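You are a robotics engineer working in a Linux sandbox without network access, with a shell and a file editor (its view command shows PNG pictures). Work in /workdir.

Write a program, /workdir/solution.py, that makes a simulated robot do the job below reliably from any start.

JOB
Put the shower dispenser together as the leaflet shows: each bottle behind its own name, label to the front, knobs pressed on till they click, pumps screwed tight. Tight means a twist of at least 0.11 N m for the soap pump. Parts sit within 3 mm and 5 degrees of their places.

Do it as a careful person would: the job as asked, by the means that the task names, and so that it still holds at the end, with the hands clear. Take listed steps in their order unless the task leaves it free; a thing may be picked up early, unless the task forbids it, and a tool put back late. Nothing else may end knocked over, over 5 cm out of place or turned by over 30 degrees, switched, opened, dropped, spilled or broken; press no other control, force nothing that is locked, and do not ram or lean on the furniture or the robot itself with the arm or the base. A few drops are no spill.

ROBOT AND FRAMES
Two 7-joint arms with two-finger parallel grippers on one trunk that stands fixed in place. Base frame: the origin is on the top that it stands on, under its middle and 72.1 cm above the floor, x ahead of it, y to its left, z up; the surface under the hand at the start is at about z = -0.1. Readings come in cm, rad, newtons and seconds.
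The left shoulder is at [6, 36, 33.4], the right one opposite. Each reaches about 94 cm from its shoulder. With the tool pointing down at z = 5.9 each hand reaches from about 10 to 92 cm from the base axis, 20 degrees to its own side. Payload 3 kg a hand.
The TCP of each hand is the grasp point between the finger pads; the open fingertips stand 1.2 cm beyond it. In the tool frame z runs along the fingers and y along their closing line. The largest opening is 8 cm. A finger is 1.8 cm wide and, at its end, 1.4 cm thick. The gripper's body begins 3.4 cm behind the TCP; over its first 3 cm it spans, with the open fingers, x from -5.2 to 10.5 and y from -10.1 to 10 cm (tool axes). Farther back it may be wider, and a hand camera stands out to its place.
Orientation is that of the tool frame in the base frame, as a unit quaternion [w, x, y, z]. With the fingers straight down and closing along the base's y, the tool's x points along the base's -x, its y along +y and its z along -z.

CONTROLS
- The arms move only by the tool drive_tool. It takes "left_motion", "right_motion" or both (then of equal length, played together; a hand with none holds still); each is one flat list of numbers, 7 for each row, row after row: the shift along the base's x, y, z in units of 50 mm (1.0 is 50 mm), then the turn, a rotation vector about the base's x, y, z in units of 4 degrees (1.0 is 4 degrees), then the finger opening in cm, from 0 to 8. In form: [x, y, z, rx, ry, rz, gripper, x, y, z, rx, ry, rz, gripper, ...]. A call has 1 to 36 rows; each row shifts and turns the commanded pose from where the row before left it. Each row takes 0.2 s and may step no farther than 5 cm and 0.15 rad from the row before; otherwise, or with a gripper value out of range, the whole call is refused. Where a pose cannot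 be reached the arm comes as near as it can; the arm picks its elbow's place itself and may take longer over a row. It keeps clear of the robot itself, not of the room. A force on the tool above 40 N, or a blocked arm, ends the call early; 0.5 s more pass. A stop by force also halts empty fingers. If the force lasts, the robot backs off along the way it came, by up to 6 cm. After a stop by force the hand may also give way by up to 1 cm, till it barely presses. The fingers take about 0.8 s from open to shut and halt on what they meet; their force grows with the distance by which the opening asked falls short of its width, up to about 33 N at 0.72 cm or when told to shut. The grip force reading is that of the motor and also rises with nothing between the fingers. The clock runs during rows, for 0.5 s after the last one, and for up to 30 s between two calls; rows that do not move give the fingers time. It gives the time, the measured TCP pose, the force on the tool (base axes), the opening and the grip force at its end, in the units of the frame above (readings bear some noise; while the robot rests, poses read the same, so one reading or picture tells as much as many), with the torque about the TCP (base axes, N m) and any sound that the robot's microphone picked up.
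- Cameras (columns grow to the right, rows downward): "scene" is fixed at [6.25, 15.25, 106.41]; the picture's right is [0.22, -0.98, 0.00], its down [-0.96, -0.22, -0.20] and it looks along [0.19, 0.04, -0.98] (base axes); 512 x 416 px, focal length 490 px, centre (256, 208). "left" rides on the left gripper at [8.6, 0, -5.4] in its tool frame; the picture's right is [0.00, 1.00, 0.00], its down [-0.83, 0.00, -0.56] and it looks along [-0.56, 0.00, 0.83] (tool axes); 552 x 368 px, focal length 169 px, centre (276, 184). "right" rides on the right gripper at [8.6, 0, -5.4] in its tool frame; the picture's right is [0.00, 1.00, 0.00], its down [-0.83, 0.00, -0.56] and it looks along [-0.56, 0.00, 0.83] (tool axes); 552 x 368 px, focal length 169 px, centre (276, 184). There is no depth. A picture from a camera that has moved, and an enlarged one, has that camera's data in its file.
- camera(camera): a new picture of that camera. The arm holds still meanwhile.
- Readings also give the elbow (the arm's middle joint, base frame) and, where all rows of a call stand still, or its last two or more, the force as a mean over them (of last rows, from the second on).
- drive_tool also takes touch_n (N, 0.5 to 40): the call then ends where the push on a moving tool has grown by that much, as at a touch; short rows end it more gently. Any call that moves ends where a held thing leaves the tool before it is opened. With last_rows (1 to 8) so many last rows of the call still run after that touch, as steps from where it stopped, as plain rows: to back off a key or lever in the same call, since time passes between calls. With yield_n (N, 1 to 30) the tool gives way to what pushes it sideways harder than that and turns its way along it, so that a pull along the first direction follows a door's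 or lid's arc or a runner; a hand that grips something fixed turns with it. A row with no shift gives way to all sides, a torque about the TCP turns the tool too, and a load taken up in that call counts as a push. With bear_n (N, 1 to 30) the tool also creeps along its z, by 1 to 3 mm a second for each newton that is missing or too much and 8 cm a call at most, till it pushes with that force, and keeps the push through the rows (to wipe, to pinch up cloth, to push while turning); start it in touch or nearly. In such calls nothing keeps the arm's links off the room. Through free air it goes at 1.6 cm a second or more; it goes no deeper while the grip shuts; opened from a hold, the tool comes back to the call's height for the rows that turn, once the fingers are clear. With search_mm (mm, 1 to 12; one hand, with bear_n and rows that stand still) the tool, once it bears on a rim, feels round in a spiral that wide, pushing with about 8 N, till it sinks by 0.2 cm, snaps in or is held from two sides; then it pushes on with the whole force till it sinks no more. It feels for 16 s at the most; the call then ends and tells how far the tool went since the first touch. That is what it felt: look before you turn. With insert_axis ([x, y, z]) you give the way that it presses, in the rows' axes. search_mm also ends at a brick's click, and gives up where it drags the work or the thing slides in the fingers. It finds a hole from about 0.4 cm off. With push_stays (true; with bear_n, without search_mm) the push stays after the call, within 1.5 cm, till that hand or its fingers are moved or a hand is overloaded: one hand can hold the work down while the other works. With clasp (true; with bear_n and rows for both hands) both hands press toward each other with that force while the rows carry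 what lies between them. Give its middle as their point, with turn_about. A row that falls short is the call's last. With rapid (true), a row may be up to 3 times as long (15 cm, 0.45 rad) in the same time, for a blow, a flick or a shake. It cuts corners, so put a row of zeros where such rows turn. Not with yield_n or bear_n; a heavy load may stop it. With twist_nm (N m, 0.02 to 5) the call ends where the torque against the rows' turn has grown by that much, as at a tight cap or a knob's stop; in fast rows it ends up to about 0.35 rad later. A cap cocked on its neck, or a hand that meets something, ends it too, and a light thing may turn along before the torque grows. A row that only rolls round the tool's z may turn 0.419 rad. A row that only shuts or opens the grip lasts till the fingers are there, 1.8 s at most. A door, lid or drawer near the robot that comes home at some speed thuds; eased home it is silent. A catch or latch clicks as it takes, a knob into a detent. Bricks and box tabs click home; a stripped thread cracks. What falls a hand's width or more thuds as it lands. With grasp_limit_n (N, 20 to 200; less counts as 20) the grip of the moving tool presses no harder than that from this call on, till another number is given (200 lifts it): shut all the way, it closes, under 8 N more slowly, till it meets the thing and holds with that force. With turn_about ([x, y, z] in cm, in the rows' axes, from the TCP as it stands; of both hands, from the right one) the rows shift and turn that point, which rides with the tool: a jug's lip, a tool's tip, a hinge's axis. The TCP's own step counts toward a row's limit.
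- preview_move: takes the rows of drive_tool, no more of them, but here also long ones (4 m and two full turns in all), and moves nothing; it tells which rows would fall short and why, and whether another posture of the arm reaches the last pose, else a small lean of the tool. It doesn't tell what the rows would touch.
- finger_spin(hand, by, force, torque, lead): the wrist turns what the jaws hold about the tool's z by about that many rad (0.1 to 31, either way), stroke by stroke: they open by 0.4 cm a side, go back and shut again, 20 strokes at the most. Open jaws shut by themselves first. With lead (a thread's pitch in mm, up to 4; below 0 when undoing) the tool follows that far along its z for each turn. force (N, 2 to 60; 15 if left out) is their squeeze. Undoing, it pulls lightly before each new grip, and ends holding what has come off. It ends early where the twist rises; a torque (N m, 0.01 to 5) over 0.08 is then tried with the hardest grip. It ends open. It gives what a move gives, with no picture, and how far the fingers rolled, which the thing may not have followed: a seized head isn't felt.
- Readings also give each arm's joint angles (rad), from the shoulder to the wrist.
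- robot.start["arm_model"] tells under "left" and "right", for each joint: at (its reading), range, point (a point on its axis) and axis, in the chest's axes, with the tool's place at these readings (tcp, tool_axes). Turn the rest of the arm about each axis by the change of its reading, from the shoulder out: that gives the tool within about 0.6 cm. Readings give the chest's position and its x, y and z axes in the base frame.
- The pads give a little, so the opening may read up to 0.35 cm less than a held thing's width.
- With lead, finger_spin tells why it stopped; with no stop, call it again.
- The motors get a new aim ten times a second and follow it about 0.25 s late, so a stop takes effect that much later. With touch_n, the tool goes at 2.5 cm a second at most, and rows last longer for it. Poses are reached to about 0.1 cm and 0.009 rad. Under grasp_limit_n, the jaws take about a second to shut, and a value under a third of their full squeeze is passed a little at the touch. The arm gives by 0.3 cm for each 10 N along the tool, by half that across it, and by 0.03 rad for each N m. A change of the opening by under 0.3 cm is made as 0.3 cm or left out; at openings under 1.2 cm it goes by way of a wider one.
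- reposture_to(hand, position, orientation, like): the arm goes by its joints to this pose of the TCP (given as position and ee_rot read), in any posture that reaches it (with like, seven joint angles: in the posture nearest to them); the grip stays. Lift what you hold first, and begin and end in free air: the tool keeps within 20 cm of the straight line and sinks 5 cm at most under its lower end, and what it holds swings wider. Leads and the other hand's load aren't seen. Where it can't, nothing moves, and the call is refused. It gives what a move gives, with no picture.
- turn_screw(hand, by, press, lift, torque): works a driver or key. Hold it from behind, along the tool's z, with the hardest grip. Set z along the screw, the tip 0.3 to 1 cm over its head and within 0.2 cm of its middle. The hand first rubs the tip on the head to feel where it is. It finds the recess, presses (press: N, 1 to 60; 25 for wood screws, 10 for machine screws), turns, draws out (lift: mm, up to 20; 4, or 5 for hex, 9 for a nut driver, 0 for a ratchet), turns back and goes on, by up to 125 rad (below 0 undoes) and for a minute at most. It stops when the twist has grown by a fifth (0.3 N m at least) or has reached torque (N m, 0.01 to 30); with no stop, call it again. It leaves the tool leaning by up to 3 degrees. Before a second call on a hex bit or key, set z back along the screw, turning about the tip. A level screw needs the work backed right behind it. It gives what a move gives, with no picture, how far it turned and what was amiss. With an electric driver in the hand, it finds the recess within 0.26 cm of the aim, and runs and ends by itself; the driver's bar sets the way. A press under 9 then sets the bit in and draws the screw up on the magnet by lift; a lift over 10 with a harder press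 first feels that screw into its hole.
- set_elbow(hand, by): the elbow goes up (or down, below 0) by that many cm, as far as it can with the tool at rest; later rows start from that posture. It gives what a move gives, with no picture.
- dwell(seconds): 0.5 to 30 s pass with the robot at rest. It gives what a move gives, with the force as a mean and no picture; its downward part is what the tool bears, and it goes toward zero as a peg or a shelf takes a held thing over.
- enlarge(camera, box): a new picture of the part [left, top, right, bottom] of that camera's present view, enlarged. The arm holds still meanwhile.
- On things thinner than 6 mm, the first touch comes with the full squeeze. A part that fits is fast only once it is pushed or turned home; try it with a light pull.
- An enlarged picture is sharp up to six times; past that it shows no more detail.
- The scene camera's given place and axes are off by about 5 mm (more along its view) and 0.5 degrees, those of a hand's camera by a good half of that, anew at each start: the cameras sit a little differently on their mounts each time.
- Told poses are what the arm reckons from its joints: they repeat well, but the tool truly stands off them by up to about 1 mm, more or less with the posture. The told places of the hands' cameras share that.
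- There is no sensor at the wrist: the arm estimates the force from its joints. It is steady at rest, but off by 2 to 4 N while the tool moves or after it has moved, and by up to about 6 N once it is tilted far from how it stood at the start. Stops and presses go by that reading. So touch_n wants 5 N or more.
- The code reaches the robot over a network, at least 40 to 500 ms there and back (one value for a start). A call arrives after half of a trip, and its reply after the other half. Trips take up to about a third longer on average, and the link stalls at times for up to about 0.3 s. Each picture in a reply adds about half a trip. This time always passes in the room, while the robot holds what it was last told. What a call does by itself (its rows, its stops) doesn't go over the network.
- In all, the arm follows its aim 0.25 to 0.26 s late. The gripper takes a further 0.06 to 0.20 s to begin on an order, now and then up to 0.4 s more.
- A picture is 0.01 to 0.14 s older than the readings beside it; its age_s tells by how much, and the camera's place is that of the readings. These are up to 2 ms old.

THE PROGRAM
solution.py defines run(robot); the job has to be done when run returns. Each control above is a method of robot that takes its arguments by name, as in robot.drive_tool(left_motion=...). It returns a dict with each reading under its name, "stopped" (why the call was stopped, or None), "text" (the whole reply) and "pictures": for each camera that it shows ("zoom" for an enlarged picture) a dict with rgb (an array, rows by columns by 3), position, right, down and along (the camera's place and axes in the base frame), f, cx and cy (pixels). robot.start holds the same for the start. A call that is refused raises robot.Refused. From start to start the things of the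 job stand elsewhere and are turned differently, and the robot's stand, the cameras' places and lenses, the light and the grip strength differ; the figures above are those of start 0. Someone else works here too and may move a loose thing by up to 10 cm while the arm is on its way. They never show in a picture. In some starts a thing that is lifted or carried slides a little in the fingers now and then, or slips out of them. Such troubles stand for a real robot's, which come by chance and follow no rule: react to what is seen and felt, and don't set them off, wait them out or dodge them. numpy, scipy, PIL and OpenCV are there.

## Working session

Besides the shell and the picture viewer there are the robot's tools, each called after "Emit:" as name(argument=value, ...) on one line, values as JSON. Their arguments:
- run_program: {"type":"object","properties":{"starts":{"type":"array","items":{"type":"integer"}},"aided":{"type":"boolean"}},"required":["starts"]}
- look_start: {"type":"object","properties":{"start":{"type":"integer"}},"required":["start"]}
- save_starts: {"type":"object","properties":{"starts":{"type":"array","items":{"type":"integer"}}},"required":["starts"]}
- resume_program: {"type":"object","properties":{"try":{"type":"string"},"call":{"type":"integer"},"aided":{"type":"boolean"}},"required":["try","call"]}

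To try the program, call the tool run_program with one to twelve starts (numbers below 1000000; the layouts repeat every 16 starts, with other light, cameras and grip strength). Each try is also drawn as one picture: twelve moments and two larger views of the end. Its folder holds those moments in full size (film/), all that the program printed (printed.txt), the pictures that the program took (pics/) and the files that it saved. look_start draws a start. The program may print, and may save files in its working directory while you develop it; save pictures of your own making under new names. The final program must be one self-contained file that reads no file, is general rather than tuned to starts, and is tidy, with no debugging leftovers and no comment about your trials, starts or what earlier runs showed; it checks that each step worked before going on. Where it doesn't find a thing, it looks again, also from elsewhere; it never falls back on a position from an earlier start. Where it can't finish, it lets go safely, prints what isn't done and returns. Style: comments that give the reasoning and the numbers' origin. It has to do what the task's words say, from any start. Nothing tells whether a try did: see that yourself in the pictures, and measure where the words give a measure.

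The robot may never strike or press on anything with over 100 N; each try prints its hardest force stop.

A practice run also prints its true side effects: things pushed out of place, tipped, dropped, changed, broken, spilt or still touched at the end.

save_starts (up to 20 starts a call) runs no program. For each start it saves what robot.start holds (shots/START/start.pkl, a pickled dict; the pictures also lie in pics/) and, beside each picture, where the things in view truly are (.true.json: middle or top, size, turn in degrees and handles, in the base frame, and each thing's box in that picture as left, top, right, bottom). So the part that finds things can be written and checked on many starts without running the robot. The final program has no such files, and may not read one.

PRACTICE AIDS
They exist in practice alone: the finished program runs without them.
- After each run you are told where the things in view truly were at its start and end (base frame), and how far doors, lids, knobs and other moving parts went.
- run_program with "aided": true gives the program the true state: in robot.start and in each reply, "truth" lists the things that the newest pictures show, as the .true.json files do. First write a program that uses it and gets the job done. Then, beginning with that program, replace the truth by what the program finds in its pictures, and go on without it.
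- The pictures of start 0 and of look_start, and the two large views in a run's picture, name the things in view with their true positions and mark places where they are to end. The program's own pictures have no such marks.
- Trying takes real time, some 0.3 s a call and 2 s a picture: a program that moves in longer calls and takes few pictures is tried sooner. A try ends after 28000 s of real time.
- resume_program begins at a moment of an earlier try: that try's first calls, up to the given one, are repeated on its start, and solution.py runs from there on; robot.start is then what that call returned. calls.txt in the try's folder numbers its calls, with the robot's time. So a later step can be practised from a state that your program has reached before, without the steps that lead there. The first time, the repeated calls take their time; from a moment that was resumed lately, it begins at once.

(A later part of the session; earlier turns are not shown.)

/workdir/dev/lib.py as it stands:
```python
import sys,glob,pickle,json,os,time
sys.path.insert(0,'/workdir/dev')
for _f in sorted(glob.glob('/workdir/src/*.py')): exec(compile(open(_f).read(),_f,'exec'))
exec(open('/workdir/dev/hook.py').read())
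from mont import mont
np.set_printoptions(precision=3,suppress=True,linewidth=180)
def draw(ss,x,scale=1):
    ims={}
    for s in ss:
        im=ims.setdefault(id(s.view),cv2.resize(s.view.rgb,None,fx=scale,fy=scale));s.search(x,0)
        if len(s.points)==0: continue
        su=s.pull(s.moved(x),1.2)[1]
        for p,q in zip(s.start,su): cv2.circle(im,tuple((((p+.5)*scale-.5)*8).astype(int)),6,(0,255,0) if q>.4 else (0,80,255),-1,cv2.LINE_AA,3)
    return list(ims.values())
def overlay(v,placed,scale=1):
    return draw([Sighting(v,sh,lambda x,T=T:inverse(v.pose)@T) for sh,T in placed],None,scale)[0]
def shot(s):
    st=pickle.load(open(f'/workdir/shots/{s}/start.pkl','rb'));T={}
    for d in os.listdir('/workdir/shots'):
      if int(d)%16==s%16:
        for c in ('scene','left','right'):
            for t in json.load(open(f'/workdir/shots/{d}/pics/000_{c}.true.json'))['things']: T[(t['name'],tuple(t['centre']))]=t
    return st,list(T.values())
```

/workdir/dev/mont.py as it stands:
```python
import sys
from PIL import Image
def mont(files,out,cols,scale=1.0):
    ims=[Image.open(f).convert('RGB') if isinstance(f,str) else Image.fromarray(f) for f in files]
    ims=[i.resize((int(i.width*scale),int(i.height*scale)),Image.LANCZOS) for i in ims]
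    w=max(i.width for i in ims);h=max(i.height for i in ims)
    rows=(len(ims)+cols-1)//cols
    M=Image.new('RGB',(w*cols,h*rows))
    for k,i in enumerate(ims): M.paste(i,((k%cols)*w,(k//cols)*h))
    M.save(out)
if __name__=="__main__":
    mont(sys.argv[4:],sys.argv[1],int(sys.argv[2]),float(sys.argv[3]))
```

Emit:
run_program(starts=[1000,1001,1002,1003,1004,1005,1006,1007,1008,1009,1010,1013])

```text
start 1000: the program ran to its end; ended at 1488 s after 832 calls; force stops 0; side effects: none; picture: runs/042_start1000/film.png
truly, at the start (base frame, cm): dispenser caddy middle [40.2, -17.0, 5.7], turned -62.0 degrees; drip dish middle [25.0, -39.6, 0.5], turned -99.0 degrees; shampoo bottle middle [14.1, 10.0, 5.7], turned -45.0 degrees; conditioner bottle middle [28.1, 12.0, 5.7], turned -112.0 degrees; body wash bottle middle [20.8, -5.3, 5.7], turned -48.0 degrees; locking bar middle [37.4, 12.0, 1.0], turned -86.0 degrees; lock knob middle [33.9, -34.9, 0.7], turned -89.0 degrees; lock knob middle [32.4, -46.9, 0.7], turned -60.0 degrees; soap pump middle [40.9, -37.9, 7.0], turned -86.0 degrees; soap pump middle [41.4, -44.9, 7.0], turned -86.0 degrees; soap pump middle [41.8, -51.9, 7.0], turned -86.0 degrees; leaflet middle [61.7, -17.3, 13.0], turned -86.0 degrees
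truly, at the end (base frame, cm): dispenser caddy middle [40.2, -17.0, 5.7], turned -62.0 degrees; drip dish middle [37.7, -18.2, 1.3], turned 118.0 degrees; shampoo bottle middle [39.0, -9.9, 6.5], turned -64.0 degrees; conditioner bottle middle [42.2, -15.9, 6.5], turned -64.0 degrees; body wash bottle middle [45.4, -21.9, 6.5], turned -64.0 degrees; locking bar middle [42.2, -15.9, 10.0], turned -62.0 degrees; lock knob middle [47.3, -25.4, 11.4], turned -120.0 degrees; lock knob middle [37.2, -6.4, 11.4], turned -60.0 degrees; soap pump middle [41.3, -16.4, 8.5], turned -63.0 degrees; soap pump middle [38.1, -10.4, 8.5], turned -63.0 degrees; soap pump middle [44.5, -22.4, 8.5], turned -62.0 degrees; leaflet middle [61.7, -17.3, 13.0], turned -86.0 degrees
body wash bottle: the body wash bottle slipped out of the fingers
body wash bottle: the body wash bottle is not where it was
The dispenser is put together.

start 1001: the program ran to its end; ended at 1266 s after 620 calls; force stops 0; side effects: none; picture: runs/042_start1001/film.png
truly, at the start (base frame, cm): dispenser caddy middle [26.9, -14.1, 5.5], turned -53.0 degrees; drip dish middle [33.3, -41.6, 0.2], turned -73.0 degrees; shampoo bottle middle [6.1, 9.6, 5.4], turned -8.0 degrees; conditioner bottle middle [-3.8, 19.7, 5.4], turned -77.0 degrees; body wash bottle middle [5.6, -10.1, 5.4], turned -34.0 degrees; locking bar middle [12.8, 15.5, 0.8], turned -42.0 degrees; lock knob middle [42.9, -26.8, 0.5], turned -42.0 degrees; lock knob middle [43.8, -34.7, 0.5], turned -44.0 degrees; soap pump middle [46.3, -21.3, 6.7], turned -47.0 degrees; soap pump middle [51.0, -26.5, 6.7], turned -47.0 degrees; soap pump middle [55.8, -31.6, 6.7], turned -47.0 degrees; leaflet middle [44.0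, 5.2, 12.7], turned -50.0 degrees
truly, at the end (base frame, cm): dispenser caddy middle [26.9, -14.1, 5.5], turned -53.0 degrees; drip dish middle [24.6, -15.8, 1.0], turned -53.0 degrees; shampoo bottle middle [24.6, -7.3, 6.2], turned -54.0 degrees; conditioner bottle middle [28.7, -12.7, 6.2], turned -54.0 degrees; body wash bottle middle [32.8, -18.1, 6.2], turned -54.0 degrees; locking bar middle [28.7, -12.8, 9.7], turned -53.0 degrees; lock knob middle [22.1, -4.1, 11.1], turned 143.0 degrees; lock knob middle [35.2, -21.3, 11.1], turned -69.0 degrees; soap pump middle [32.0, -18.7, 8.2], turned -53.0 degrees; soap pump middle [27.9, -13.3, 8.2], turned -53.0 degrees; soap pump middle [23.8, -7.9, 8.2], turned -53.0 degrees; leaflet middle [44.0, 5.2, 12.7], turned -50.0 degrees
The dispenser is put together.

start 1002: the program ran to its end; ended at 993 s after 568 calls; force stops 0; side effects: none; picture: runs/042_start1002/film.png
truly, at the start (base frame, cm): dispenser caddy middle [39.2, -21.3, 5.4], turned -67.0 degrees; drip dish middle [17.7, -44.0, 0.2], turned -101.0 degrees; shampoo bottle middle [19.3, 9.8, 5.4], turned -54.0 degrees; conditioner bottle middle [34.0, 10.7, 5.4], turned -116.0 degrees; body wash bottle middle [22.4, -10.3, 5.4], turned -109.0 degrees; locking bar middle [42.4, 10.1, 0.7], turned -95.0 degrees; lock knob middle [32.0, -37.0, 0.4], turned -69.0 degrees; lock knob middle [28.5, -45.1, 0.4], turned -115.0 degrees; soap pump middle [37.3, -40.4, 6.7], turned -96.0 degrees; soap pump middle [36.6, -47.3, 6.7], turned -96.0 degrees; soap pump middle [35.9, -54.3, 6.7], turned -96.0 degrees; leaflet middle [61.9, -19.2, 12.7], turned -96.0 degrees
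truly, at the end (base frame, cm): dispenser caddy middle [39.2, -21.3, 5.4], turned -67.0 degrees; drip dish middle [36.6, -22.4, 1.0], turned 113.0 degrees; shampoo bottle middle [38.5, -14.2, 6.2], turned -68.0 degrees; conditioner bottle middle [41.3, -20.4, 6.2], turned -68.0 degrees; body wash bottle middle [44.0, -26.6, 6.2], turned -68.0 degrees; locking bar middle [41.3, -20.4, 9.7], turned -67.0 degrees; lock knob middle [37.0, -10.5, 11.1], turned -73.0 degrees; lock knob middle [45.5, -30.3, 11.1], turned 21.0 degrees; soap pump middle [43.0, -27.0, 8.2], turned -67.0 degrees; soap pump middle [37.6, -14.6, 8.2], turned -67.0 degrees; soap pump middle [40.3, -20.8, 8.2], turned -67.0 degrees; leaflet middle [61.9, -19.2, 12.7], turned -96.0 degrees
The dispenser is put together.

start 1003: the program ran to its end; ended at 144 s after 63 calls; force stops 0; side effects: none; picture: runs/042_start1003/film.png
truly, at the start (base frame, cm): dispenser caddy middle [35.6, -16.7, 5.2], turned -96.0 degrees; drip dish middle [18.8, -31.8, -0.1], turned -110.0 degrees; shampoo bottle middle [20.5, -1.0, 5.1], turned -90.0 degrees; conditioner bottle middle [34.8, 9.1, 5.1], turned -86.0 degrees; body wash bottle middle [28.0, 1.5, 5.1], turned -79.0 degrees; locking bar middle [43.1, 9.4, 0.5], turned -93.0 degrees; lock knob middle [28.3, -39.8, 0.2], turned -87.0 degrees; lock knob middle [26.5, -48.6, 0.2], turned -60.0 degrees; soap pump middle [40.8, -40.6, 6.4], turned -93.0 degrees; soap pump middle [40.4, -47.6, 6.4], turned -93.0 degrees; soap pump middle [40.1, -54.6, 6.4], turned -93.0 degrees; leaflet middle [56.0, -23.5, 12.4], turned -93.0 degrees
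truly, at the end (base frame, cm): dispenser caddy middle [35.6, -16.7, 5.2], turned -96.0 degrees; drip dish middle [25.8, -27.7, 0.3], turned -102.0 degrees; shampoo bottle middle [20.5, -1.0, 5.1], turned -90.0 degrees; body wash bottle middle [28.0, 1.5, 5.1], turned -79.0 degrees; lock knob middle [28.3, -39.8, 0.2], turned -87.0 degrees; lock knob middle [26.5, -48.6, 0.2], turned -60.0 degrees; soap pump middle [40.8, -40.6, 6.4], turned -93.0 degrees; soap pump middle [40.4, -47.6, 6.4], turned -93.0 degrees; soap pump middle [40.1, -54.6, 6.4], turned -93.0 degrees; leaflet middle [56.0, -23.5, 12.4], turned -93.0 degrees
drip dish: the drip dish has slid in the fingers, so its way is planned anew
drip dish: the drip dish cannot be brought to its place as it is held
drip dish: the drip dish cannot be brought to its place as it is held
drip dish: the drip dish cannot be brought to its place as it is held
drip dish: the drip dish cannot be brought to its place as it is held
drip dish: the drip dish cannot be brought to its place as it is held
drip dish: the drip dish cannot be brought to its place as it is held
drip dish: the drip dish cannot be brought to its place as it is held
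drip dish: the drip dish cannot be brought to its place as it is held
drip dish: the drip dish cannot be brought to its place as it is held
drip dish: the drip dish cannot be brought to its place as it is held
drip dish: the drip dish cannot be brought to its place as it is held
putting down: the drip dish cannot be brought to its place as it is held
putting down: the drip dish cannot be brought to its place as it is held
Not done: drip dish, shampoo bottle, conditioner bottle, body wash bottle, locking bar, first knob, second knob, first pump, second pump, third pump

start 1004: the program ran to its end; ended at 959 s after 533 calls; force stops 0; side effects: none; picture: runs/042_start1004/film.png
truly, at the start (base frame, cm): dispenser caddy middle [38.9, -13.1, 5.9], turned -110.0 degrees; drip dish middle [19.8, -33.3, 0.6], turned -58.0 degrees; shampoo bottle middle [18.7, 4.0, 5.8], turned -109.0 degrees; conditioner bottle middle [35.6, 21.9, 5.8], turned -112.0 degrees; body wash bottle middle [29.0, 9.6, 5.8], turned -81.0 degrees; locking bar middle [43.1, 14.1, 1.2], turned -87.0 degrees; lock knob middle [29.3, -32.0, 0.9], turned -92.0 degrees; lock knob middle [23.5, -45.7, 0.9], turned -107.0 degrees; soap pump middle [42.8, -36.4, 7.1], turned -90.0 degrees; soap pump middle [42.8, -43.4, 7.1], turned -90.0 degrees; soap pump middle [42.9, -50.4, 7.1], turned -90.0 degrees; leaflet middle [66.3, -13.4, 13.1], turned -87.0 degrees
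truly, at the end (base frame, cm): dispenser caddy middle [38.9, -13.1, 5.9], turned -110.0 degrees; drip dish middle [36.2, -12.2, 1.4], turned 70.0 degrees; shampoo bottle middle [43.3, -7.5, 6.6], turned -111.0 degrees; conditioner bottle middle [41.0, -13.9, 6.6], turned -111.0 degrees; body wash bottle middle [38.7, -20.3, 6.6], turned -111.0 degrees; locking bar middle [41.0, -13.8, 10.1], turned -110.0 degrees; lock knob middle [37.4, -24.0, 11.5], turned -113.0 degrees; lock knob middle [44.7, -3.7, 11.5], turned -39.0 degrees; soap pump middle [40.1, -13.5, 8.6], turned -110.0 degrees; soap pump middle [42.4, -7.1, 8.6], turned -110.0 degrees; soap pump middle [37.8, -19.9, 8.6], turned -109.0 degrees; leaflet middle [66.3, -13.4, 13.1], turned -87.0 degrees
The dispenser is put together.

start 1005: the program ran to its end; ended at 1358 s after 707 calls; force stops 0; side effects: none; picture: runs/042_start1005/film.png
truly, at the start (base frame, cm): dispenser caddy middle [32.2, -19.0, 5.2], turned -80.0 degrees; drip dish middle [21.5, -50.3, -0.1], turned -104.0 degrees; shampoo bottle middle [27.9, 7.9, 5.1], turned -99.0 degrees; conditioner bottle middle [15.4, 7.2, 5.1], turned -127.0 degrees; body wash bottle middle [17.2, -11.4, 5.1], turned -60.0 degrees; locking bar middle [37.3, 8.7, 0.5], turned -92.0 degrees; lock knob middle [32.3, -35.0, 0.2], turned -100.0 degrees; lock knob middle [28.6, -39.1, 0.2], turned -105.0 degrees; soap pump middle [40.5, -41.4, 6.4], turned -87.0 degrees; soap pump middle [40.9, -48.4, 6.4], turned -87.0 degrees; soap pump middle [41.3, -55.4, 6.4], turned -87.0 degrees; leaflet middle [62.1, -29.9, 12.4], turned -81.0 degrees
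truly, at the end (base frame, cm): dispenser caddy middle [32.2, -19.0, 5.2], turned -80.0 degrees; drip dish middle [29.4, -19.6, 0.7], turned 100.0 degrees; shampoo bottle middle [33.2, -11.9, 5.9], turned -81.0 degrees; conditioner bottle middle [34.4, -18.6, 5.9], turned -81.0 degrees; body wash bottle middle [35.6, -25.3, 5.9], turned -81.0 degrees; locking bar middle [34.3, -18.6, 9.4], turned -80.0 degrees; lock knob middle [36.3, -29.3, 10.8], turned -60.0 degrees; lock knob middle [32.5, -8.0, 10.8], turned -124.0 degrees; soap pump middle [32.2, -12.1, 7.9], turned -79.0 degrees; soap pump middle [33.4, -18.8, 7.9], turned -79.0 degrees; soap pump middle [34.6, -25.5, 7.9], turned -80.0 degrees; leaflet middle [62.1, -29.9, 12.4], turned -81.0 degrees
drip dish: the drip dish slipped out of the fingers
drip dish: the drip dish slipped out of the fingers
drip dish: the drip dish is not where it was
drip dish: the caddy is not where it was
drip dish: the caddy is not where it was
drip dish: the caddy is not where it was
The dispenser is put together.

start 1006: the program ran to its end; ended at 1179 s after 542 calls; force stops 0; side effects: none; picture: runs/042_start1006/film.png
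truly, at the start (base frame, cm): dispenser caddy middle [30.4, -16.5, 5.1], turned -78.0 degrees; drip dish middle [24.1, -45.7, -0.1], turned -69.0 degrees; shampoo bottle middle [12.2, 6.1, 5.1], turned -87.0 degrees; conditioner bottle middle [24.3, 13.7, 5.1], turned -66.0 degrees; body wash bottle middle [13.9, -4.0, 5.1], turned -85.0 degrees; locking bar middle [37.1, 14.1, 0.4], turned -80.0 degrees; lock knob middle [30.3, -32.2, 0.1], turned -77.0 degrees; lock knob middle [34.7, -49.1, 0.1], turned -88.0 degrees; soap pump middle [41.5, -36.6, 6.4], turned -85.0 degrees; soap pump middle [42.2, -43.6, 6.4], turned -85.0 degrees; soap pump middle [42.8, -50.6, 6.4], turned -85.0 degrees; leaflet middle [60.3, -3.1, 12.4], turned -90.0 degrees
truly, at the end (base frame, cm): dispenser caddy middle [30.4, -16.5, 5.1], turned -78.0 degrees; drip dish middle [27.6, -17.1, 0.7], turned 102.0 degrees; shampoo bottle middle [31.2, -9.4, 5.9], turned -80.0 degrees; conditioner bottle middle [32.6, -16.1, 5.9], turned -80.0 degrees; body wash bottle middle [33.9, -22.7, 5.9], turned -80.0 degrees; locking bar middle [32.6, -16.2, 9.4], turned -78.0 degrees; lock knob middle [34.8, -26.7, 10.8], turned -121.0 degrees; lock knob middle [30.4, -5.5, 10.8], turned 104.0 degrees; soap pump middle [30.2, -9.6, 7.9], turned -78.0 degrees; soap pump middle [31.6, -16.3, 7.9], turned -78.0 degrees; soap pump middle [33.0, -23.0, 7.9], turned -78.0 degrees; leaflet middle [60.3, -3.1, 12.4], turned -90.0 degrees
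The dispenser is put together.

start 1007: the program ran to its end; ended at 982 s after 583 calls; force stops 0; side effects: none; picture: runs/042_start1007/film.png
truly, at the start (base frame, cm): dispenser caddy middle [42.8, -18.6, 5.8], turned -58.0 degrees; drip dish middle [23.1, -40.3, 0.6], turned -88.0 degrees; shampoo bottle middle [13.4, -1.0, 5.8], turned -42.0 degrees; conditioner bottle middle [21.4, 11.2, 5.8], turned -82.0 degrees; body wash bottle middle [17.6, -14.1, 5.8], turned -54.0 degrees; locking bar middle [39.0, 8.3, 1.1], turned -84.0 degrees; lock knob middle [35.7, -43.6, 0.8], turned -74.0 degrees; lock knob middle [39.5, -53.0, 0.8], turned -96.0 degrees; soap pump middle [44.4, -41.4, 7.1], turned -84.0 degrees; soap pump middle [45.2, -48.4, 7.1], turned -84.0 degrees; soap pump middle [45.9, -55.4, 7.1], turned -84.0 degrees; leaflet middle [66.3, -21.1, 13.1], turned -83.0 degrees
truly, at the end (base frame, cm): dispenser caddy middle [42.8, -18.6, 5.8], turned -58.0 degrees; drip dish middle [40.5, -20.2, 1.4], turned -58.0 degrees; shampoo bottle middle [41.1, -11.7, 6.6], turned -60.0 degrees; conditioner bottle middle [44.7, -17.4, 6.6], turned -60.0 degrees; body wash bottle middle [48.3, -23.2, 6.6], turned -60.0 degrees; locking bar middle [44.7, -17.4, 10.1], turned -58.0 degrees; lock knob middle [50.4, -26.6, 11.5], turned -73.0 degrees; lock knob middle [39.0, -8.3, 11.5], turned 55.0 degrees; soap pump middle [40.3, -12.2, 8.6], turned -58.0 degrees; soap pump middle [43.9, -18.0, 8.6], turned -58.0 degrees; soap pump middle [47.5, -23.7, 8.6], turned -58.0 degrees; leaflet middle [66.3, -21.1, 13.1], turned -83.0 degrees
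second pump: the second pump has slid in the fingers, so its way is planned anew
The dispenser is put together.

start 1008: the program ran to its end; ended at 935 s after 556 calls; force stops 0; side effects: none; picture: runs/042_start1008/film.png
truly, at the start (base frame, cm): dispenser caddy middle [39.4, 28.3, 5.2], turned -102.0 degrees; drip dish middle [16.3, 7.1, 0.0], turned -77.0 degrees; shampoo bottle middle [28.1, 55.7, 5.2], turned -43.0 degrees; conditioner bottle middle [14.3, 57.1, 5.2], turned -129.0 degrees; body wash bottle middle [28.8, 44.9, 5.2], turned -89.0 degrees; locking bar middle [37.1, 56.2, 0.5], turned -84.0 degrees; lock knob middle [23.1, 6.1, 0.2], turned -102.0 degrees; lock knob middle [36.1, -1.5, 0.2], turned -98.0 degrees; soap pump middle [41.9, 6.4, 6.5], turned -84.0 degrees; soap pump middle [42.6, -0.5, 6.5], turned -84.0 degrees; soap pump middle [43.3, -7.5, 6.5], turned -84.0 degrees; leaflet middle [59.0, 33.9, 12.5], turned -85.0 degrees
truly, at the end (base frame, cm): dispenser caddy middle [39.4, 28.3, 5.2], turned -102.0 degrees; drip dish middle [36.6, 28.8, 0.8], turned 78.0 degrees; shampoo bottle middle [43.0, 34.5, 6.0], turned -103.0 degrees; conditioner bottle middle [41.6, 27.9, 6.0], turned -103.0 degrees; body wash bottle middle [40.2, 21.2, 6.0], turned -103.0 degrees; locking bar middle [41.6, 27.8, 9.5], turned -102.0 degrees; lock knob middle [39.4, 17.3, 10.9], turned -115.0 degrees; lock knob middle [43.8, 38.4, 10.9], turned -46.0 degrees; soap pump middle [39.2, 21.4, 8.0], turned -102.0 degrees; soap pump middle [40.6, 28.1, 8.0], turned -102.0 degrees; soap pump middle [42.0, 34.7, 8.0], turned -102.0 degrees; leaflet middle [59.0, 33.9, 12.5], turned -85.0 degrees
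The dispenser is put together.

start 1009: the program ran to its end; ended at 1124 s after 657 calls; force stops 0; side effects: none; picture: runs/042_start1009/film.png
truly, at the start (base frame, cm): dispenser caddy middle [37.7, 24.5, 5.1], turned -68.0 degrees; drip dish middle [22.1, 9.9, -0.1], turned -81.0 degrees; shampoo bottle middle [20.1, 53.1, 5.1], turned -82.0 degrees; conditioner bottle middle [27.5, 64.0, 5.1], turned -132.0 degrees; body wash bottle middle [29.6, 42.9, 5.1], turned -104.0 degrees; locking bar middle [38.9, 53.1, 0.4], turned -91.0 degrees; lock knob middle [34.8, 7.3, 0.1], turned -99.0 degrees; lock knob middle [29.6, 5.3, 0.1], turned -114.0 degrees; soap pump middle [38.3, 3.1, 6.4], turned -91.0 degrees; soap pump middle [38.2, -3.9, 6.4], turned -91.0 degrees; soap pump middle [38.1, -10.9, 6.4], turned -91.0 degrees; leaflet middle [59.4, 28.4, 12.4], turned -89.0 degrees
truly, at the end (base frame, cm): dispenser caddy middle [37.7, 24.5, 5.1], turned -68.0 degrees; drip dish middle [35.1, 23.5, 0.7], turned -69.0 degrees; shampoo bottle middle [37.3, 31.6, 5.9], turned -70.0 degrees; conditioner bottle middle [39.8, 25.3, 5.9], turned -70.0 degrees; body wash bottle middle [42.3, 19.0, 5.9], turned -70.0 degrees; locking bar middle [39.8, 25.3, 9.4], turned 112.0 degrees; lock knob middle [35.8, 35.3, 10.8], turned 51.0 degrees; lock knob middle [43.8, 15.3, 10.8], turned -125.0 degrees; soap pump middle [41.4, 18.6, 7.9], turned -68.0 degrees; soap pump middle [38.9, 25.0, 7.9], turned -70.0 degrees; soap pump middle [36.4, 31.3, 7.9], turned -69.0 degrees; leaflet middle [59.4, 28.4, 12.4], turned -89.0 degrees
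drip dish: the drip dish slipped out of the fingers
drip dish: the drip dish has slid in the fingers, so its way is planned anew
drip dish: the dish did not go down into its place
drip dish: the dish did not go down into its place
drip dish: the dish did not go down into its place
drip dish: the drip dish has slid in the fingers, so its way is planned anew
The dispenser is put together.

start 1010: the program ran to its end; ended at 925 s after 581 calls; force stops 0; side effects: none; picture: runs/042_start1010/film.png
truly, at the start (base frame, cm): dispenser caddy middle [40.7, -19.9, 6.0], turned -82.0 degrees; drip dish middle [29.3, -40.5, 0.7], turned -75.0 degrees; shampoo bottle middle [23.4, 5.8, 5.9], turned -66.0 degrees; conditioner bottle middle [26.1, 17.1, 5.9], turned -66.0 degrees; body wash bottle middle [15.9, -12.8, 5.9], turned -105.0 degrees; locking bar middle [39.6, 8.2, 1.3], turned -84.0 degrees; lock knob middle [38.3, -38.4, 1.0], turned -95.0 degrees; lock knob middle [39.3, -51.8, 1.0], turned -117.0 degrees; soap pump middle [44.9, -41.6, 7.2], turned -84.0 degrees; soap pump middle [45.7, -48.5, 7.2], turned -84.0 degrees; soap pump middle [46.4, -55.5, 7.2], turned -84.0 degrees; leaflet middle [59.2, -25.0, 13.2], turned -84.0 degrees
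truly, at the end (base frame, cm): dispenser caddy middle [40.7, -19.9, 6.0], turned -82.0 degrees; drip dish middle [38.0, -20.4, 1.5], turned 98.0 degrees; shampoo bottle middle [41.9, -12.8, 6.7], turned -83.0 degrees; conditioner bottle middle [42.9, -19.6, 6.7], turned -83.0 degrees; body wash bottle middle [43.9, -26.3, 6.7], turned -83.0 degrees; locking bar middle [42.9, -19.5, 10.2], turned -81.0 degrees; lock knob middle [44.5, -30.2, 11.6], turned -121.0 degrees; lock knob middle [41.3, -8.9, 11.6], turned -78.0 degrees; soap pump middle [40.9, -13.0, 8.7], turned -81.0 degrees; soap pump middle [41.9, -19.7, 8.7], turned -82.0 degrees; soap pump middle [42.9, -26.4, 8.7], turned -81.0 degrees; leaflet middle [59.2, -25.0, 13.2], turned -84.0 degrees
The dispenser is put together.

start 1013: the program ran to its end; ended at 1160 s after 606 calls; force stops 0; side effects: none; picture: runs/042_start1013/film.png
truly, at the start (base frame, cm): dispenser caddy middle [29.7, -21.5, 5.1], turned -74.0 degrees; drip dish middle [20.1, -53.7, -0.2], turned -96.0 degrees; shampoo bottle middle [14.5, -3.4, 5.0], turned -66.0 degrees; conditioner bottle middle [20.9, 10.4, 5.0], turned -86.0 degrees; body wash bottle middle [15.5, -12.6, 5.0], turned -84.0 degrees; locking bar middle [37.3, 5.4, 0.4], turned -93.0 degrees; lock knob middle [31.0, -39.0, 0.1], turned -97.0 degrees; soap pump middle [34.7, -44.5, 6.3], turned -93.0 degrees; soap pump middle [34.3, -51.5, 6.3], turned -93.0 degrees; soap pump middle [34.0, -58.5, 6.3], turned -93.0 degrees; leaflet middle [52.8, -14.6, 12.3], turned -92.0 degrees
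truly, at the end (base frame, cm): dispenser caddy middle [29.7, -21.5, 5.1], turned -74.0 degrees; drip dish middle [27.0, -22.2, 0.6], turned 106.0 degrees; shampoo bottle middle [30.0, -14.3, 5.8], turned -75.0 degrees; conditioner bottle middle [31.9, -20.9, 5.8], turned -75.0 degrees; body wash bottle middle [33.8, -27.4, 5.8], turned -75.0 degrees; locking bar middle [31.8, -20.8, 9.3], turned 106.0 degrees; lock knob middle [34.9, -31.2, 10.7], turned 72.0 degrees; lock knob middle [28.8, -10.5, 10.7], turned 18.0 degrees; soap pump middle [32.8, -27.7, 7.8], turned -74.0 degrees; soap pump middle [29.0, -14.6, 7.8], turned -75.0 degrees; soap pump middle [30.9, -21.1, 7.8], turned -75.0 degrees; leaflet middle [52.8, -14.6, 12.3], turned -92.0 degrees
The dispenser is put together.
```

```bash
cd /workdir; ls runs/042_start1003 runs/042_start1003/pics | tr '\n' ' '; tail -22 runs/042_start1003/calls.txt | cut -c1-260
```

```text
runs/042_start1003: calls.txt film film.png pics printed.txt solution.py  runs/042_start1003/pics: 000_left.json 000_left.png 000_right.json 000_right.png 000_scene.json 000_scene.png 006_left.json 006_left.png 009_right.json 009_right.png 013_right.json 013_right.png 016_left.json 016_left.png 020_zoom.json 020_zoom.png 021_zoom.json 021_zoom.png 022_zoom.json 022_zoom.png 027_zoom.json 027_zoom.png 028_zoom.json 028_zoom.png 029_zoom.json 029_zoom.png 030_left.json 030_left.png 036_zoom.json 036_zoom.png 037_zoom.json 037_zoom.png 038_zoom.json 038_zoom.png 042_zoom.json 042_zoom.png 043_zoom.json 043_zoom.png 044_zoom.json 044_zoom.png 045_right.json 045_right.png 054_left.json 054_left.png 060_zoom.json 060_zoom.png 070_zoom.json 070_zoom.png 071_left.json 071_left.png 42 76.5 s reposture_to
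43 76.6 s preview_move
44 78.7 s drive_tool
45 79.7 s dwell
46 79.8 s camera
47 84.0 s drive_tool
48 92.6 s drive_tool
49 93.7 s dwell
50 93.8 s enlarge
51 95.2 s drive_tool
52 96.6 s drive_tool
53 98.6 s drive_tool
54 99.8 s drive_tool
55 102.2 s drive_tool
56 103.5 s drive_tool
57 104.6 s dwell
58 104.7 s enlarge
59 104.8 s camera
60 108.0 s drive_tool
61 134.8 s drive_tool
62 136.3 s drive_tool
63 143.7 s drive_tool
```

View /workdir/runs/042_start1003/film.png

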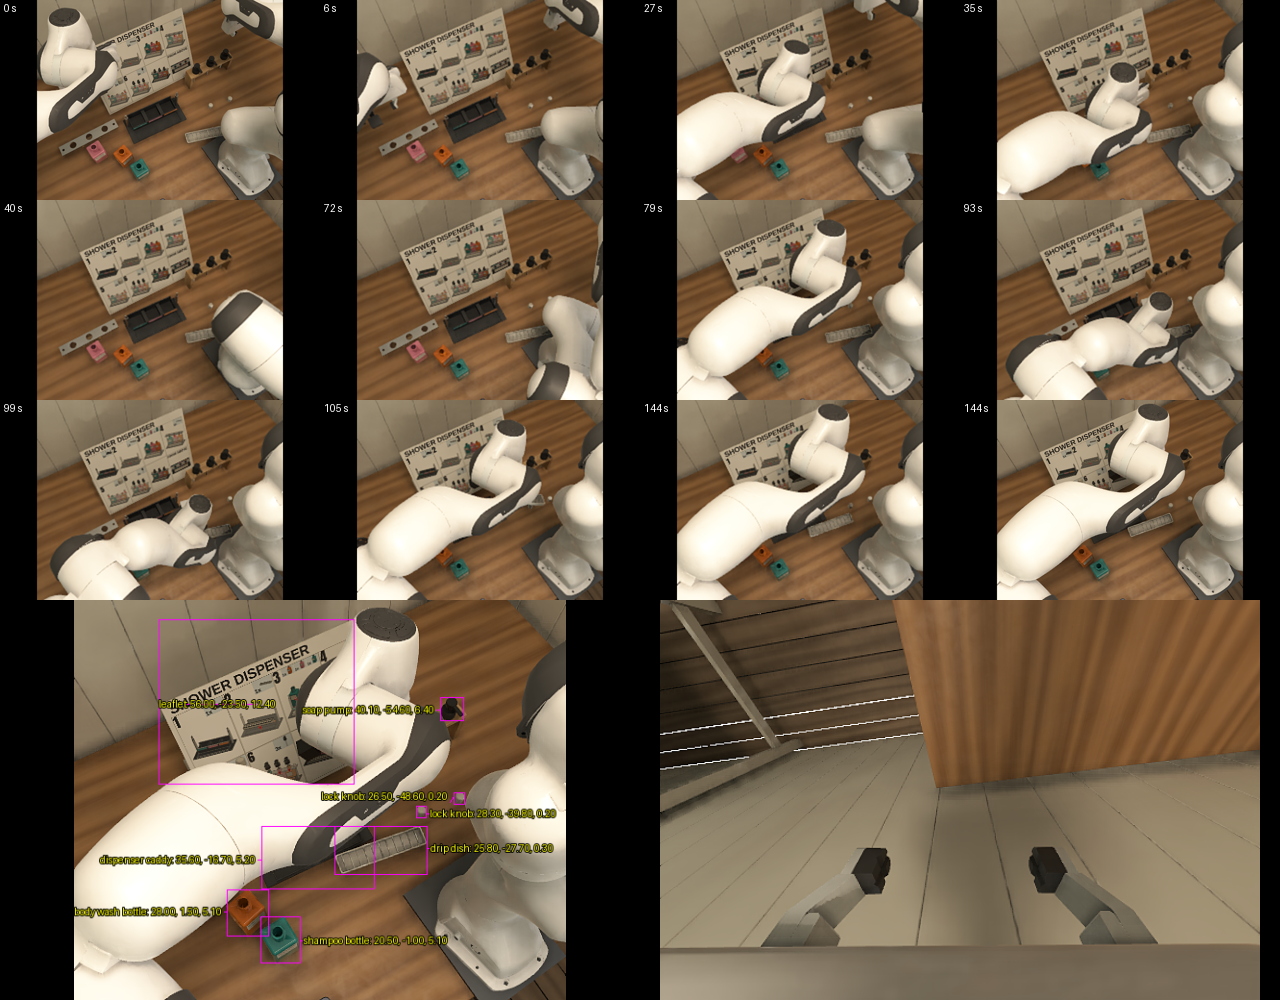

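```bash
cd /workdir; python dev/mont.py /tmp/m.png 2 1.0 runs/042_start1003/pics/060_zoom.png runs/042_start1003/pics/070_zoom.png runs/042_start1003/pics/071_left.png runs/042_start1003/pics/054_left.png; cat dev/hook.py; cat dev/fake.py
```

```text
# ---- development hooks (never in the final file)
import pickle, time, sys
np.set_printoptions(precision=2,suppress=True,linewidth=200)
import builtins,linecache
_log=open('log.txt','w') if __name__ not in('lib','__main__') else None
def print(*a,**k):
    if 'file' in k or _log is None: return builtins.print(*a,**k)
    builtins.print(*a,file=_log,flush=True);f=sys._getframe(1)
    if not linecache.getline(f.f_code.co_filename,f.f_lineno).rstrip().endswith('#DEV'): builtins.print(' '.join(map(str,a))[:130])
def dump(name,obj): pickle.dump(obj,open(name,'wb'))
def raw(v): return dict(rgb=v.rgb,f=v.f,cx=v.centre[0]+.5,cy=v.centre[1]+.5,position=v.told[:3,3],right=v.told[:3,0],down=v.told[:3,1],along=v.told[:3,2],camera=v.camera,opening=v.opening,robot=np.packbits(v.robot),cal=v.mount_error.copy())
def P(T): return 'None' if T is None else f"[{T[0,3]:.2f} {T[1,3]:.2f} {T[2,3]:.2f} yaw {np.degrees(heading(T)):.1f} tilt {np.degrees(tilt(T)):.1f}]"
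class Proxy:
    """counts calls; keeps the first start on resume"""
    def __init__(s,robot,start=None,n=0):
        s._r=robot; s.start=start or robot.start; s.Refused=robot.Refused; s.n=n; s.seen={}; s.last={}; s.log=open('trace.txt','w')
    def __getattr__(s,k):
        def f(**a):
            s.n+=1
            try: r=getattr(s._r,k)(**a)
            except s.Refused as e:
                s.n-=1;print('   ',s.n,k,s.last.get(a.get('hand','')+'_joint angles'),'REFUSED',e,{x:np.round(v,2).tolist() if isinstance(v,list) else v for x,v in a.items() if 'motion' not in x and x!='orientation'},file=s.log,flush=True); raise
            h=a.get('hand') or ('left' if 'left_motion' in a else 'right')
            b={x:(np.round(np.reshape(v,(-1,7)).sum(0)[:6]*[5,5,5,4,4,4],2).tolist(),len(v)//7,v[-1]) if 'motion' in x else np.round(v,2).tolist() if isinstance(v,list) else v for x,v in a.items() if x not in('orientation',)}
            rest=' | '.join(l for l in r['text'].split('\n') if not l.startswith(('left_','right_','chest','t:','truth','stops so far','head pan','left joints allow','right joints allow')))[:400] if k not in('camera','enlarge') else ''
            print(s.n,r.get('t'),k,b,'->',r.get(h+'_position'),'F',r.get(h+'_ft_force'),'M',r.get(h+'_ft_torque'),'w',r.get(h+'_gripper_width'),r.get(h+'_grasp_force'),rest,file=s.log,flush=True)
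            for t in r.get('truth') or []:
                old=s.seen.setdefault(t['name'],[]);c=np.array(t['centre'])
                if not any(np.linalg.norm(c-o[0])<.35 and abs(t.get('tilt',0)-o[1])<4 for o in old):
                    old.append((c,t.get('tilt',0)))
                    if not any(s.last.get(x+'_grasp_force',0)>8 and np.linalg.norm(c-s.last[x+'_position'])<9 for x in HANDS) or 'heard' in r['text']: print('   TRUTH',t['name'],t['centre'],t['yaw'],t.get('tilt'),file=s.log,flush=True)
            s.last.update(r)
            return r
        return f
def checkpoint(j,name):
    if not hasattr(j,'eyes'): j.eyes=j
    ts=j.room.things
    dump(f'ck_{name}.pkl',dict(n=j.robot.n,start={k:v for k,v in j.robot.start.items() if k!='truth'},cal=j.eyes.mount_error,asked=j.body.asked,trail=j.body.trail,readings={k:v for k,v in j.body.readings.items() if k not in('pictures','truth')},
        things=[{k:([ts.index(b) for b in v] if k=='bearers' else v) for k,v in vars(t).items() if k in('pose','seats','fitted','bearers','seat','done','clicked','doubts','width','turned','clues','last_pose','askew','fallen')} for t in ts],
        room={k:v for k,v in vars(j.room).items() if k!='things'},load={h:l and (ts.index(l[0]),l[1]) for h,l in j.body.load.items()}))
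    print('checkpoint',name,'call',j.robot.n) #DEV
def restore(robot,path):
    c=pickle.load(open(path,'rb'));j=Job(Proxy(robot,c['start'],c['n']));ts=j.room.things
    for t,d in zip(ts,c['things']):
        for k,v in d.items():
            if k=='facing': t.clues=np.array([1.,0,0,0])*v; t.done=d.get('seat') is not None
            elif k=='last_seen': t.last_pose=None if v is None else frame(v-t.shape.middle)
            elif k!='width': setattr(t,k,[ts[i] for i in v] if k=='bearers' else v)
    vars(j.room).update(c['room']);j.body.asked=c['asked'];j.body.catches=sum(k.clicked for k in j.kit.knobs);j.body.trail=c.get('trail',j.body.trail);j.body.readings.update(c['readings']);j.body.readings.update(robot.start)
    for h in HANDS:
        j.eyes.mount_error[h][:]=c['cal'][h];l=c['load'][h];j.body.load[h]=l and (ts[l[0]],l[1])
    return j
_n=[0]
def show(v,placed,tag,room=None):
    im=v.rgb.copy()
    for sh,T in placed:
        s=Sighting(v,sh,lambda x:inverse(v.pose)@T,[p for p in room.placed() if p[1] is not T] if room else ());s.search(None,0)
        if len(s.points)==0: continue
        for p,q in zip(s.start,s.pull(s.moved(None),max(1,.025*s.px_per_cm))[1]): cv2.circle(im,tuple((p*8).astype(int)),7,(0,255,0) if q>.4 else (0,80,255),-1,cv2.LINE_AA,3)
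    _n[0]+=1;cv2.imwrite(f'v{_n[0]:03d}_{tag}.jpg',im[...,::-1])
from lib import *
class Fake:
    class Refused(Exception): pass
    def __init__(s,st): s.start=st
def true_pose(t):
    T=shift(t['centre'][0],t['centre'][1],t['foot_top_z'][0])@spin(z=rad(t['yaw']))
    return T@shift(0,1,TUBE) if 'pump' in t['name'] else T
def fake_job(s):
    st,T=shot(s);j=Job(Fake(st))
    first=[j.eyes.view(p,c) for c,p in st['pictures'].items()]
    j.room.table,j.room.width=find_table(first)
    by=lambda n:[true_pose(t) for t in T if n in t['name']]
    for n,ts in (('caddy',[j.kit.caddy]),('leaflet',[j.kit.leaflet]),('dish',[j.kit.dish]),('shampoo',j.kit.bottles[:1]),('condi',j.kit.bottles[1:2]),('body',j.kit.bottles[2:]),('bar',[j.kit.bar]),('knob',j.kit.knobs),('pump',j.kit.pumps)):
        for t,p in zip(ts,by(n)): t.pose=p
    j.room.level=j.kit.caddy.pose[2,3];j.room.unseen=0
    j.kit.rack.pose=shift(*np.mean([p.pose[:2,3] for p in j.kit.pumps],0),j.room.level)@spin(z=heading(j.kit.pumps[0].pose))
    return j
def load(r,cal=None):
    v=View(r,r['camera'],r['cal'] if cal is None else cal.get(r['camera'],np.zeros(6)),r['opening']);v.colours=Colours(v.rgb);v.robot=np.unpackbits(r['robot'])[:v.rgb[...,0].size].reshape(v.rgb.shape[:2])>0;return v
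def ck_job(path):
    c=pickle.load(open(path,'rb'));os.makedirs('/tmp/w',exist_ok=True);cwd=os.getcwd();os.chdir('/tmp/w')
    j=restore(Fake(c['readings']),os.path.join(cwd,path));os.chdir(cwd);return j
def pic(j,path,cam):
    d=json.load(open(path[:-4]+'.json'));d['rgb']=cv2.imread(path)[...,::-1];return j.eyes.view(d,cam)
def lastpic(run,n):
    "file of the picture taken at the program's call n"
    k=sum(1 for l in open(f'{run}/trace.txt') if l.split()[0].isdigit() and int(l.split()[0])<=n and l.split()[2] in('camera','enlarge'))
    return sorted((f for f in glob.glob(f'{run}/pics/*.png') if '/000_' not in f),key=lambda f:int(os.path.basename(f).split('_')[0]))[k-1]
```

View /tmp/m.png

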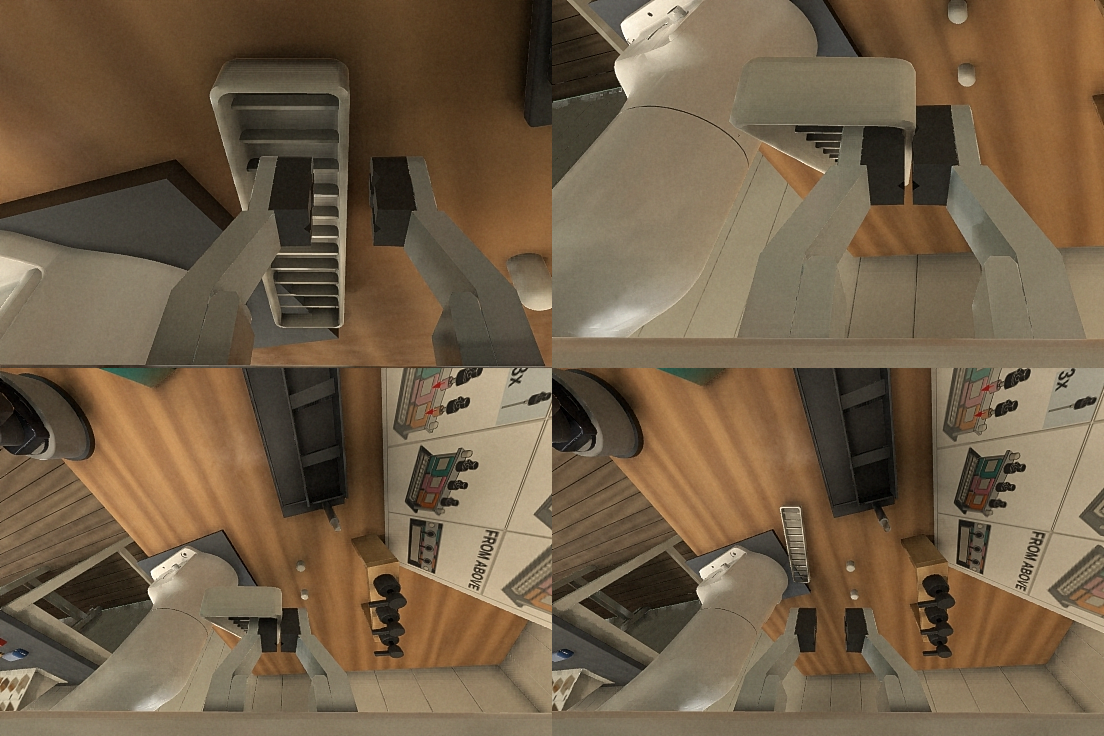

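```bash
cd /workdir; ls runs/042_start1005/pics/*.png | xargs -n1 basename | tr '\n' ' '; echo; ls runs/042_start1009/pics/*.png | xargs -n1 basename | tr '\n' ' '
```

```text
000_left.png 000_right.png 000_scene.png 006_left.png 011_right.png 015_right.png 020_left.png 025_zoom.png 026_zoom.png 027_zoom.png 032_zoom.png 033_zoom.png 034_zoom.png 035_left.png 041_zoom.png 042_zoom.png 043_zoom.png 047_zoom.png 048_zoom.png 049_zoom.png 050_right.png 056_right.png 060_zoom.png 071_right.png 072_zoom.png 073_scene.png 078_zoom.png 082_zoom.png 087_zoom.png 093_right.png 097_zoom.png 105_zoom.png 110_right.png 111_zoom.png 113_scene.png 117_zoom.png 122_zoom.png 127_zoom.png 133_right.png 137_zoom.png 141_right.png 142_zoom.png 143_scene.png 147_zoom.png 152_zoom.png 156_zoom.png 162_right.png 166_zoom.png 173_zoom.png 180_zoom.png 189_left.png 190_zoom.png 191_scene.png 203_zoom.png 214_left.png 215_zoom.png 216_scene.png 225_zoom.png 232_left.png 233_zoom.png 234_scene.png 244_zoom.png 247_zoom.png 265_zoom.png 266_zoom.png 271_zoom.png 276_right.png 279_zoom.png 286_zoom.png 292_zoom.png 293_zoom.png 302_zoom.png 304_zoom.png 309_zoom.png 314_zoom.png 318_zoom.png 326_right.png 329_zoom.png 336_zoom.png 343_zoom.png 344_zoom.png 355_zoom.png 356_zoom.png 363_zoom.png 370_left.png 373_zoom.png 381_zoom.png 387_zoom.png 388_zoom.png 401_zoom.png 402_zoom.png 407_left.png 410_zoom.png 417_zoom.png 424_zoom.png 427_zoom.png 438_zoom.png 439_zoom.png 444_left.png 449_zoom.png 458_zoom.png 463_zoom.png 464_zoom.png 480_zoom.png 481_zoom.png 486_left.png 490_zoom.png 498_zoom.png 506_zoom.png 507_zoom.png 525_zoom.png 526_zoom.png 531_right.png 534_zoom.png 542_zoom.png 548_zoom.png 549_zoom.png 555_zoom.png 556_zoom.png 603_zoom.png 604_zoom.png 609_right.png 612_zoom.png 621_zoom.png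 627_zoom.png 628_zoom.png 634_zoom.png 635_zoom.png 678_zoom.png 679_zoom.png 684_right.png 687_zoom.png 697_zoom.png 702_zoom.png 703_zoom.png 709_zoom.png 710_zoom.png 759_zoom.png 760_zoom.png 
000_left.png 000_right.png 000_scene.png 003_left.png 007_right.png 010_right.png 014_left.png 018_zoom.png 019_zoom.png 020_zoom.png 025_zoom.png 026_zoom.png 027_zoom.png 028_left.png 034_zoom.png 035_zoom.png 036_zoom.png 040_zoom.png 041_zoom.png 042_zoom.png 043_right.png 049_right.png 053_zoom.png 061_zoom.png 076_left.png 077_zoom.png 078_scene.png 082_zoom.png 087_zoom.png 092_zoom.png 101_right.png 105_zoom.png 114_zoom.png 115_right.png 122_zoom.png 125_zoom.png 126_right.png 135_zoom.png 138_zoom.png 158_zoom.png 161_zoom.png 178_zoom.png 182_zoom.png 202_zoom.png 205_zoom.png 214_zoom.png 217_zoom.png 237_zoom.png 238_zoom.png 244_zoom.png 251_left.png 254_zoom.png 262_zoom.png 267_zoom.png 268_zoom.png 280_zoom.png 281_zoom.png 285_zoom.png 290_left.png 294_zoom.png 301_zoom.png 307_zoom.png 308_zoom.png 317_zoom.png 318_zoom.png 323_zoom.png 327_zoom.png 334_right.png 338_zoom.png 347_zoom.png 354_zoom.png 355_zoom.png 366_zoom.png 367_zoom.png 372_left.png 376_zoom.png 383_zoom.png 390_zoom.png 393_zoom.png 403_zoom.png 404_zoom.png 409_left.png 412_zoom.png 421_zoom.png 426_zoom.png 427_zoom.png 447_zoom.png 448_zoom.png 455_left.png 459_zoom.png 468_zoom.png 475_zoom.png 476_zoom.png 493_zoom.png 494_zoom.png 500_left.png 503_zoom.png 510_zoom.png 515_zoom.png 516_zoom.png 522_zoom.png 523_zoom.png 560_zoom.png 561_zoom.png 567_right.png 570_zoom.png 578_zoom.png 583_zoom.png 584_zoom.png 590_zoom.png 591_zoom.png 636_zoom.png 637_zoom.png 642_right.png 645_zoom.png 652_zoom.png 659_zoom.png 660_zoom.png 666_zoom.png 667_zoom.png 710_zoom.png 711_zoom.png 
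```

```bash
cd /workdir; P=runs/042_start1005/pics; python dev/mont.py /tmp/m.png 3 0.8 $P/060_zoom.png $P/105_zoom.png $P/137_zoom.png $P/180_zoom.png $P/203_zoom.png $P/244_zoom.png; P=runs/042_start1009/pics; python dev/mont.py /tmp/m2.png 3 0.8 $P/061_zoom.png $P/114_zoom.png $P/125_zoom.png $P/138_zoom.png $P/182_zoom.png $P/205_zoom.png
```

```text
(no output)
```

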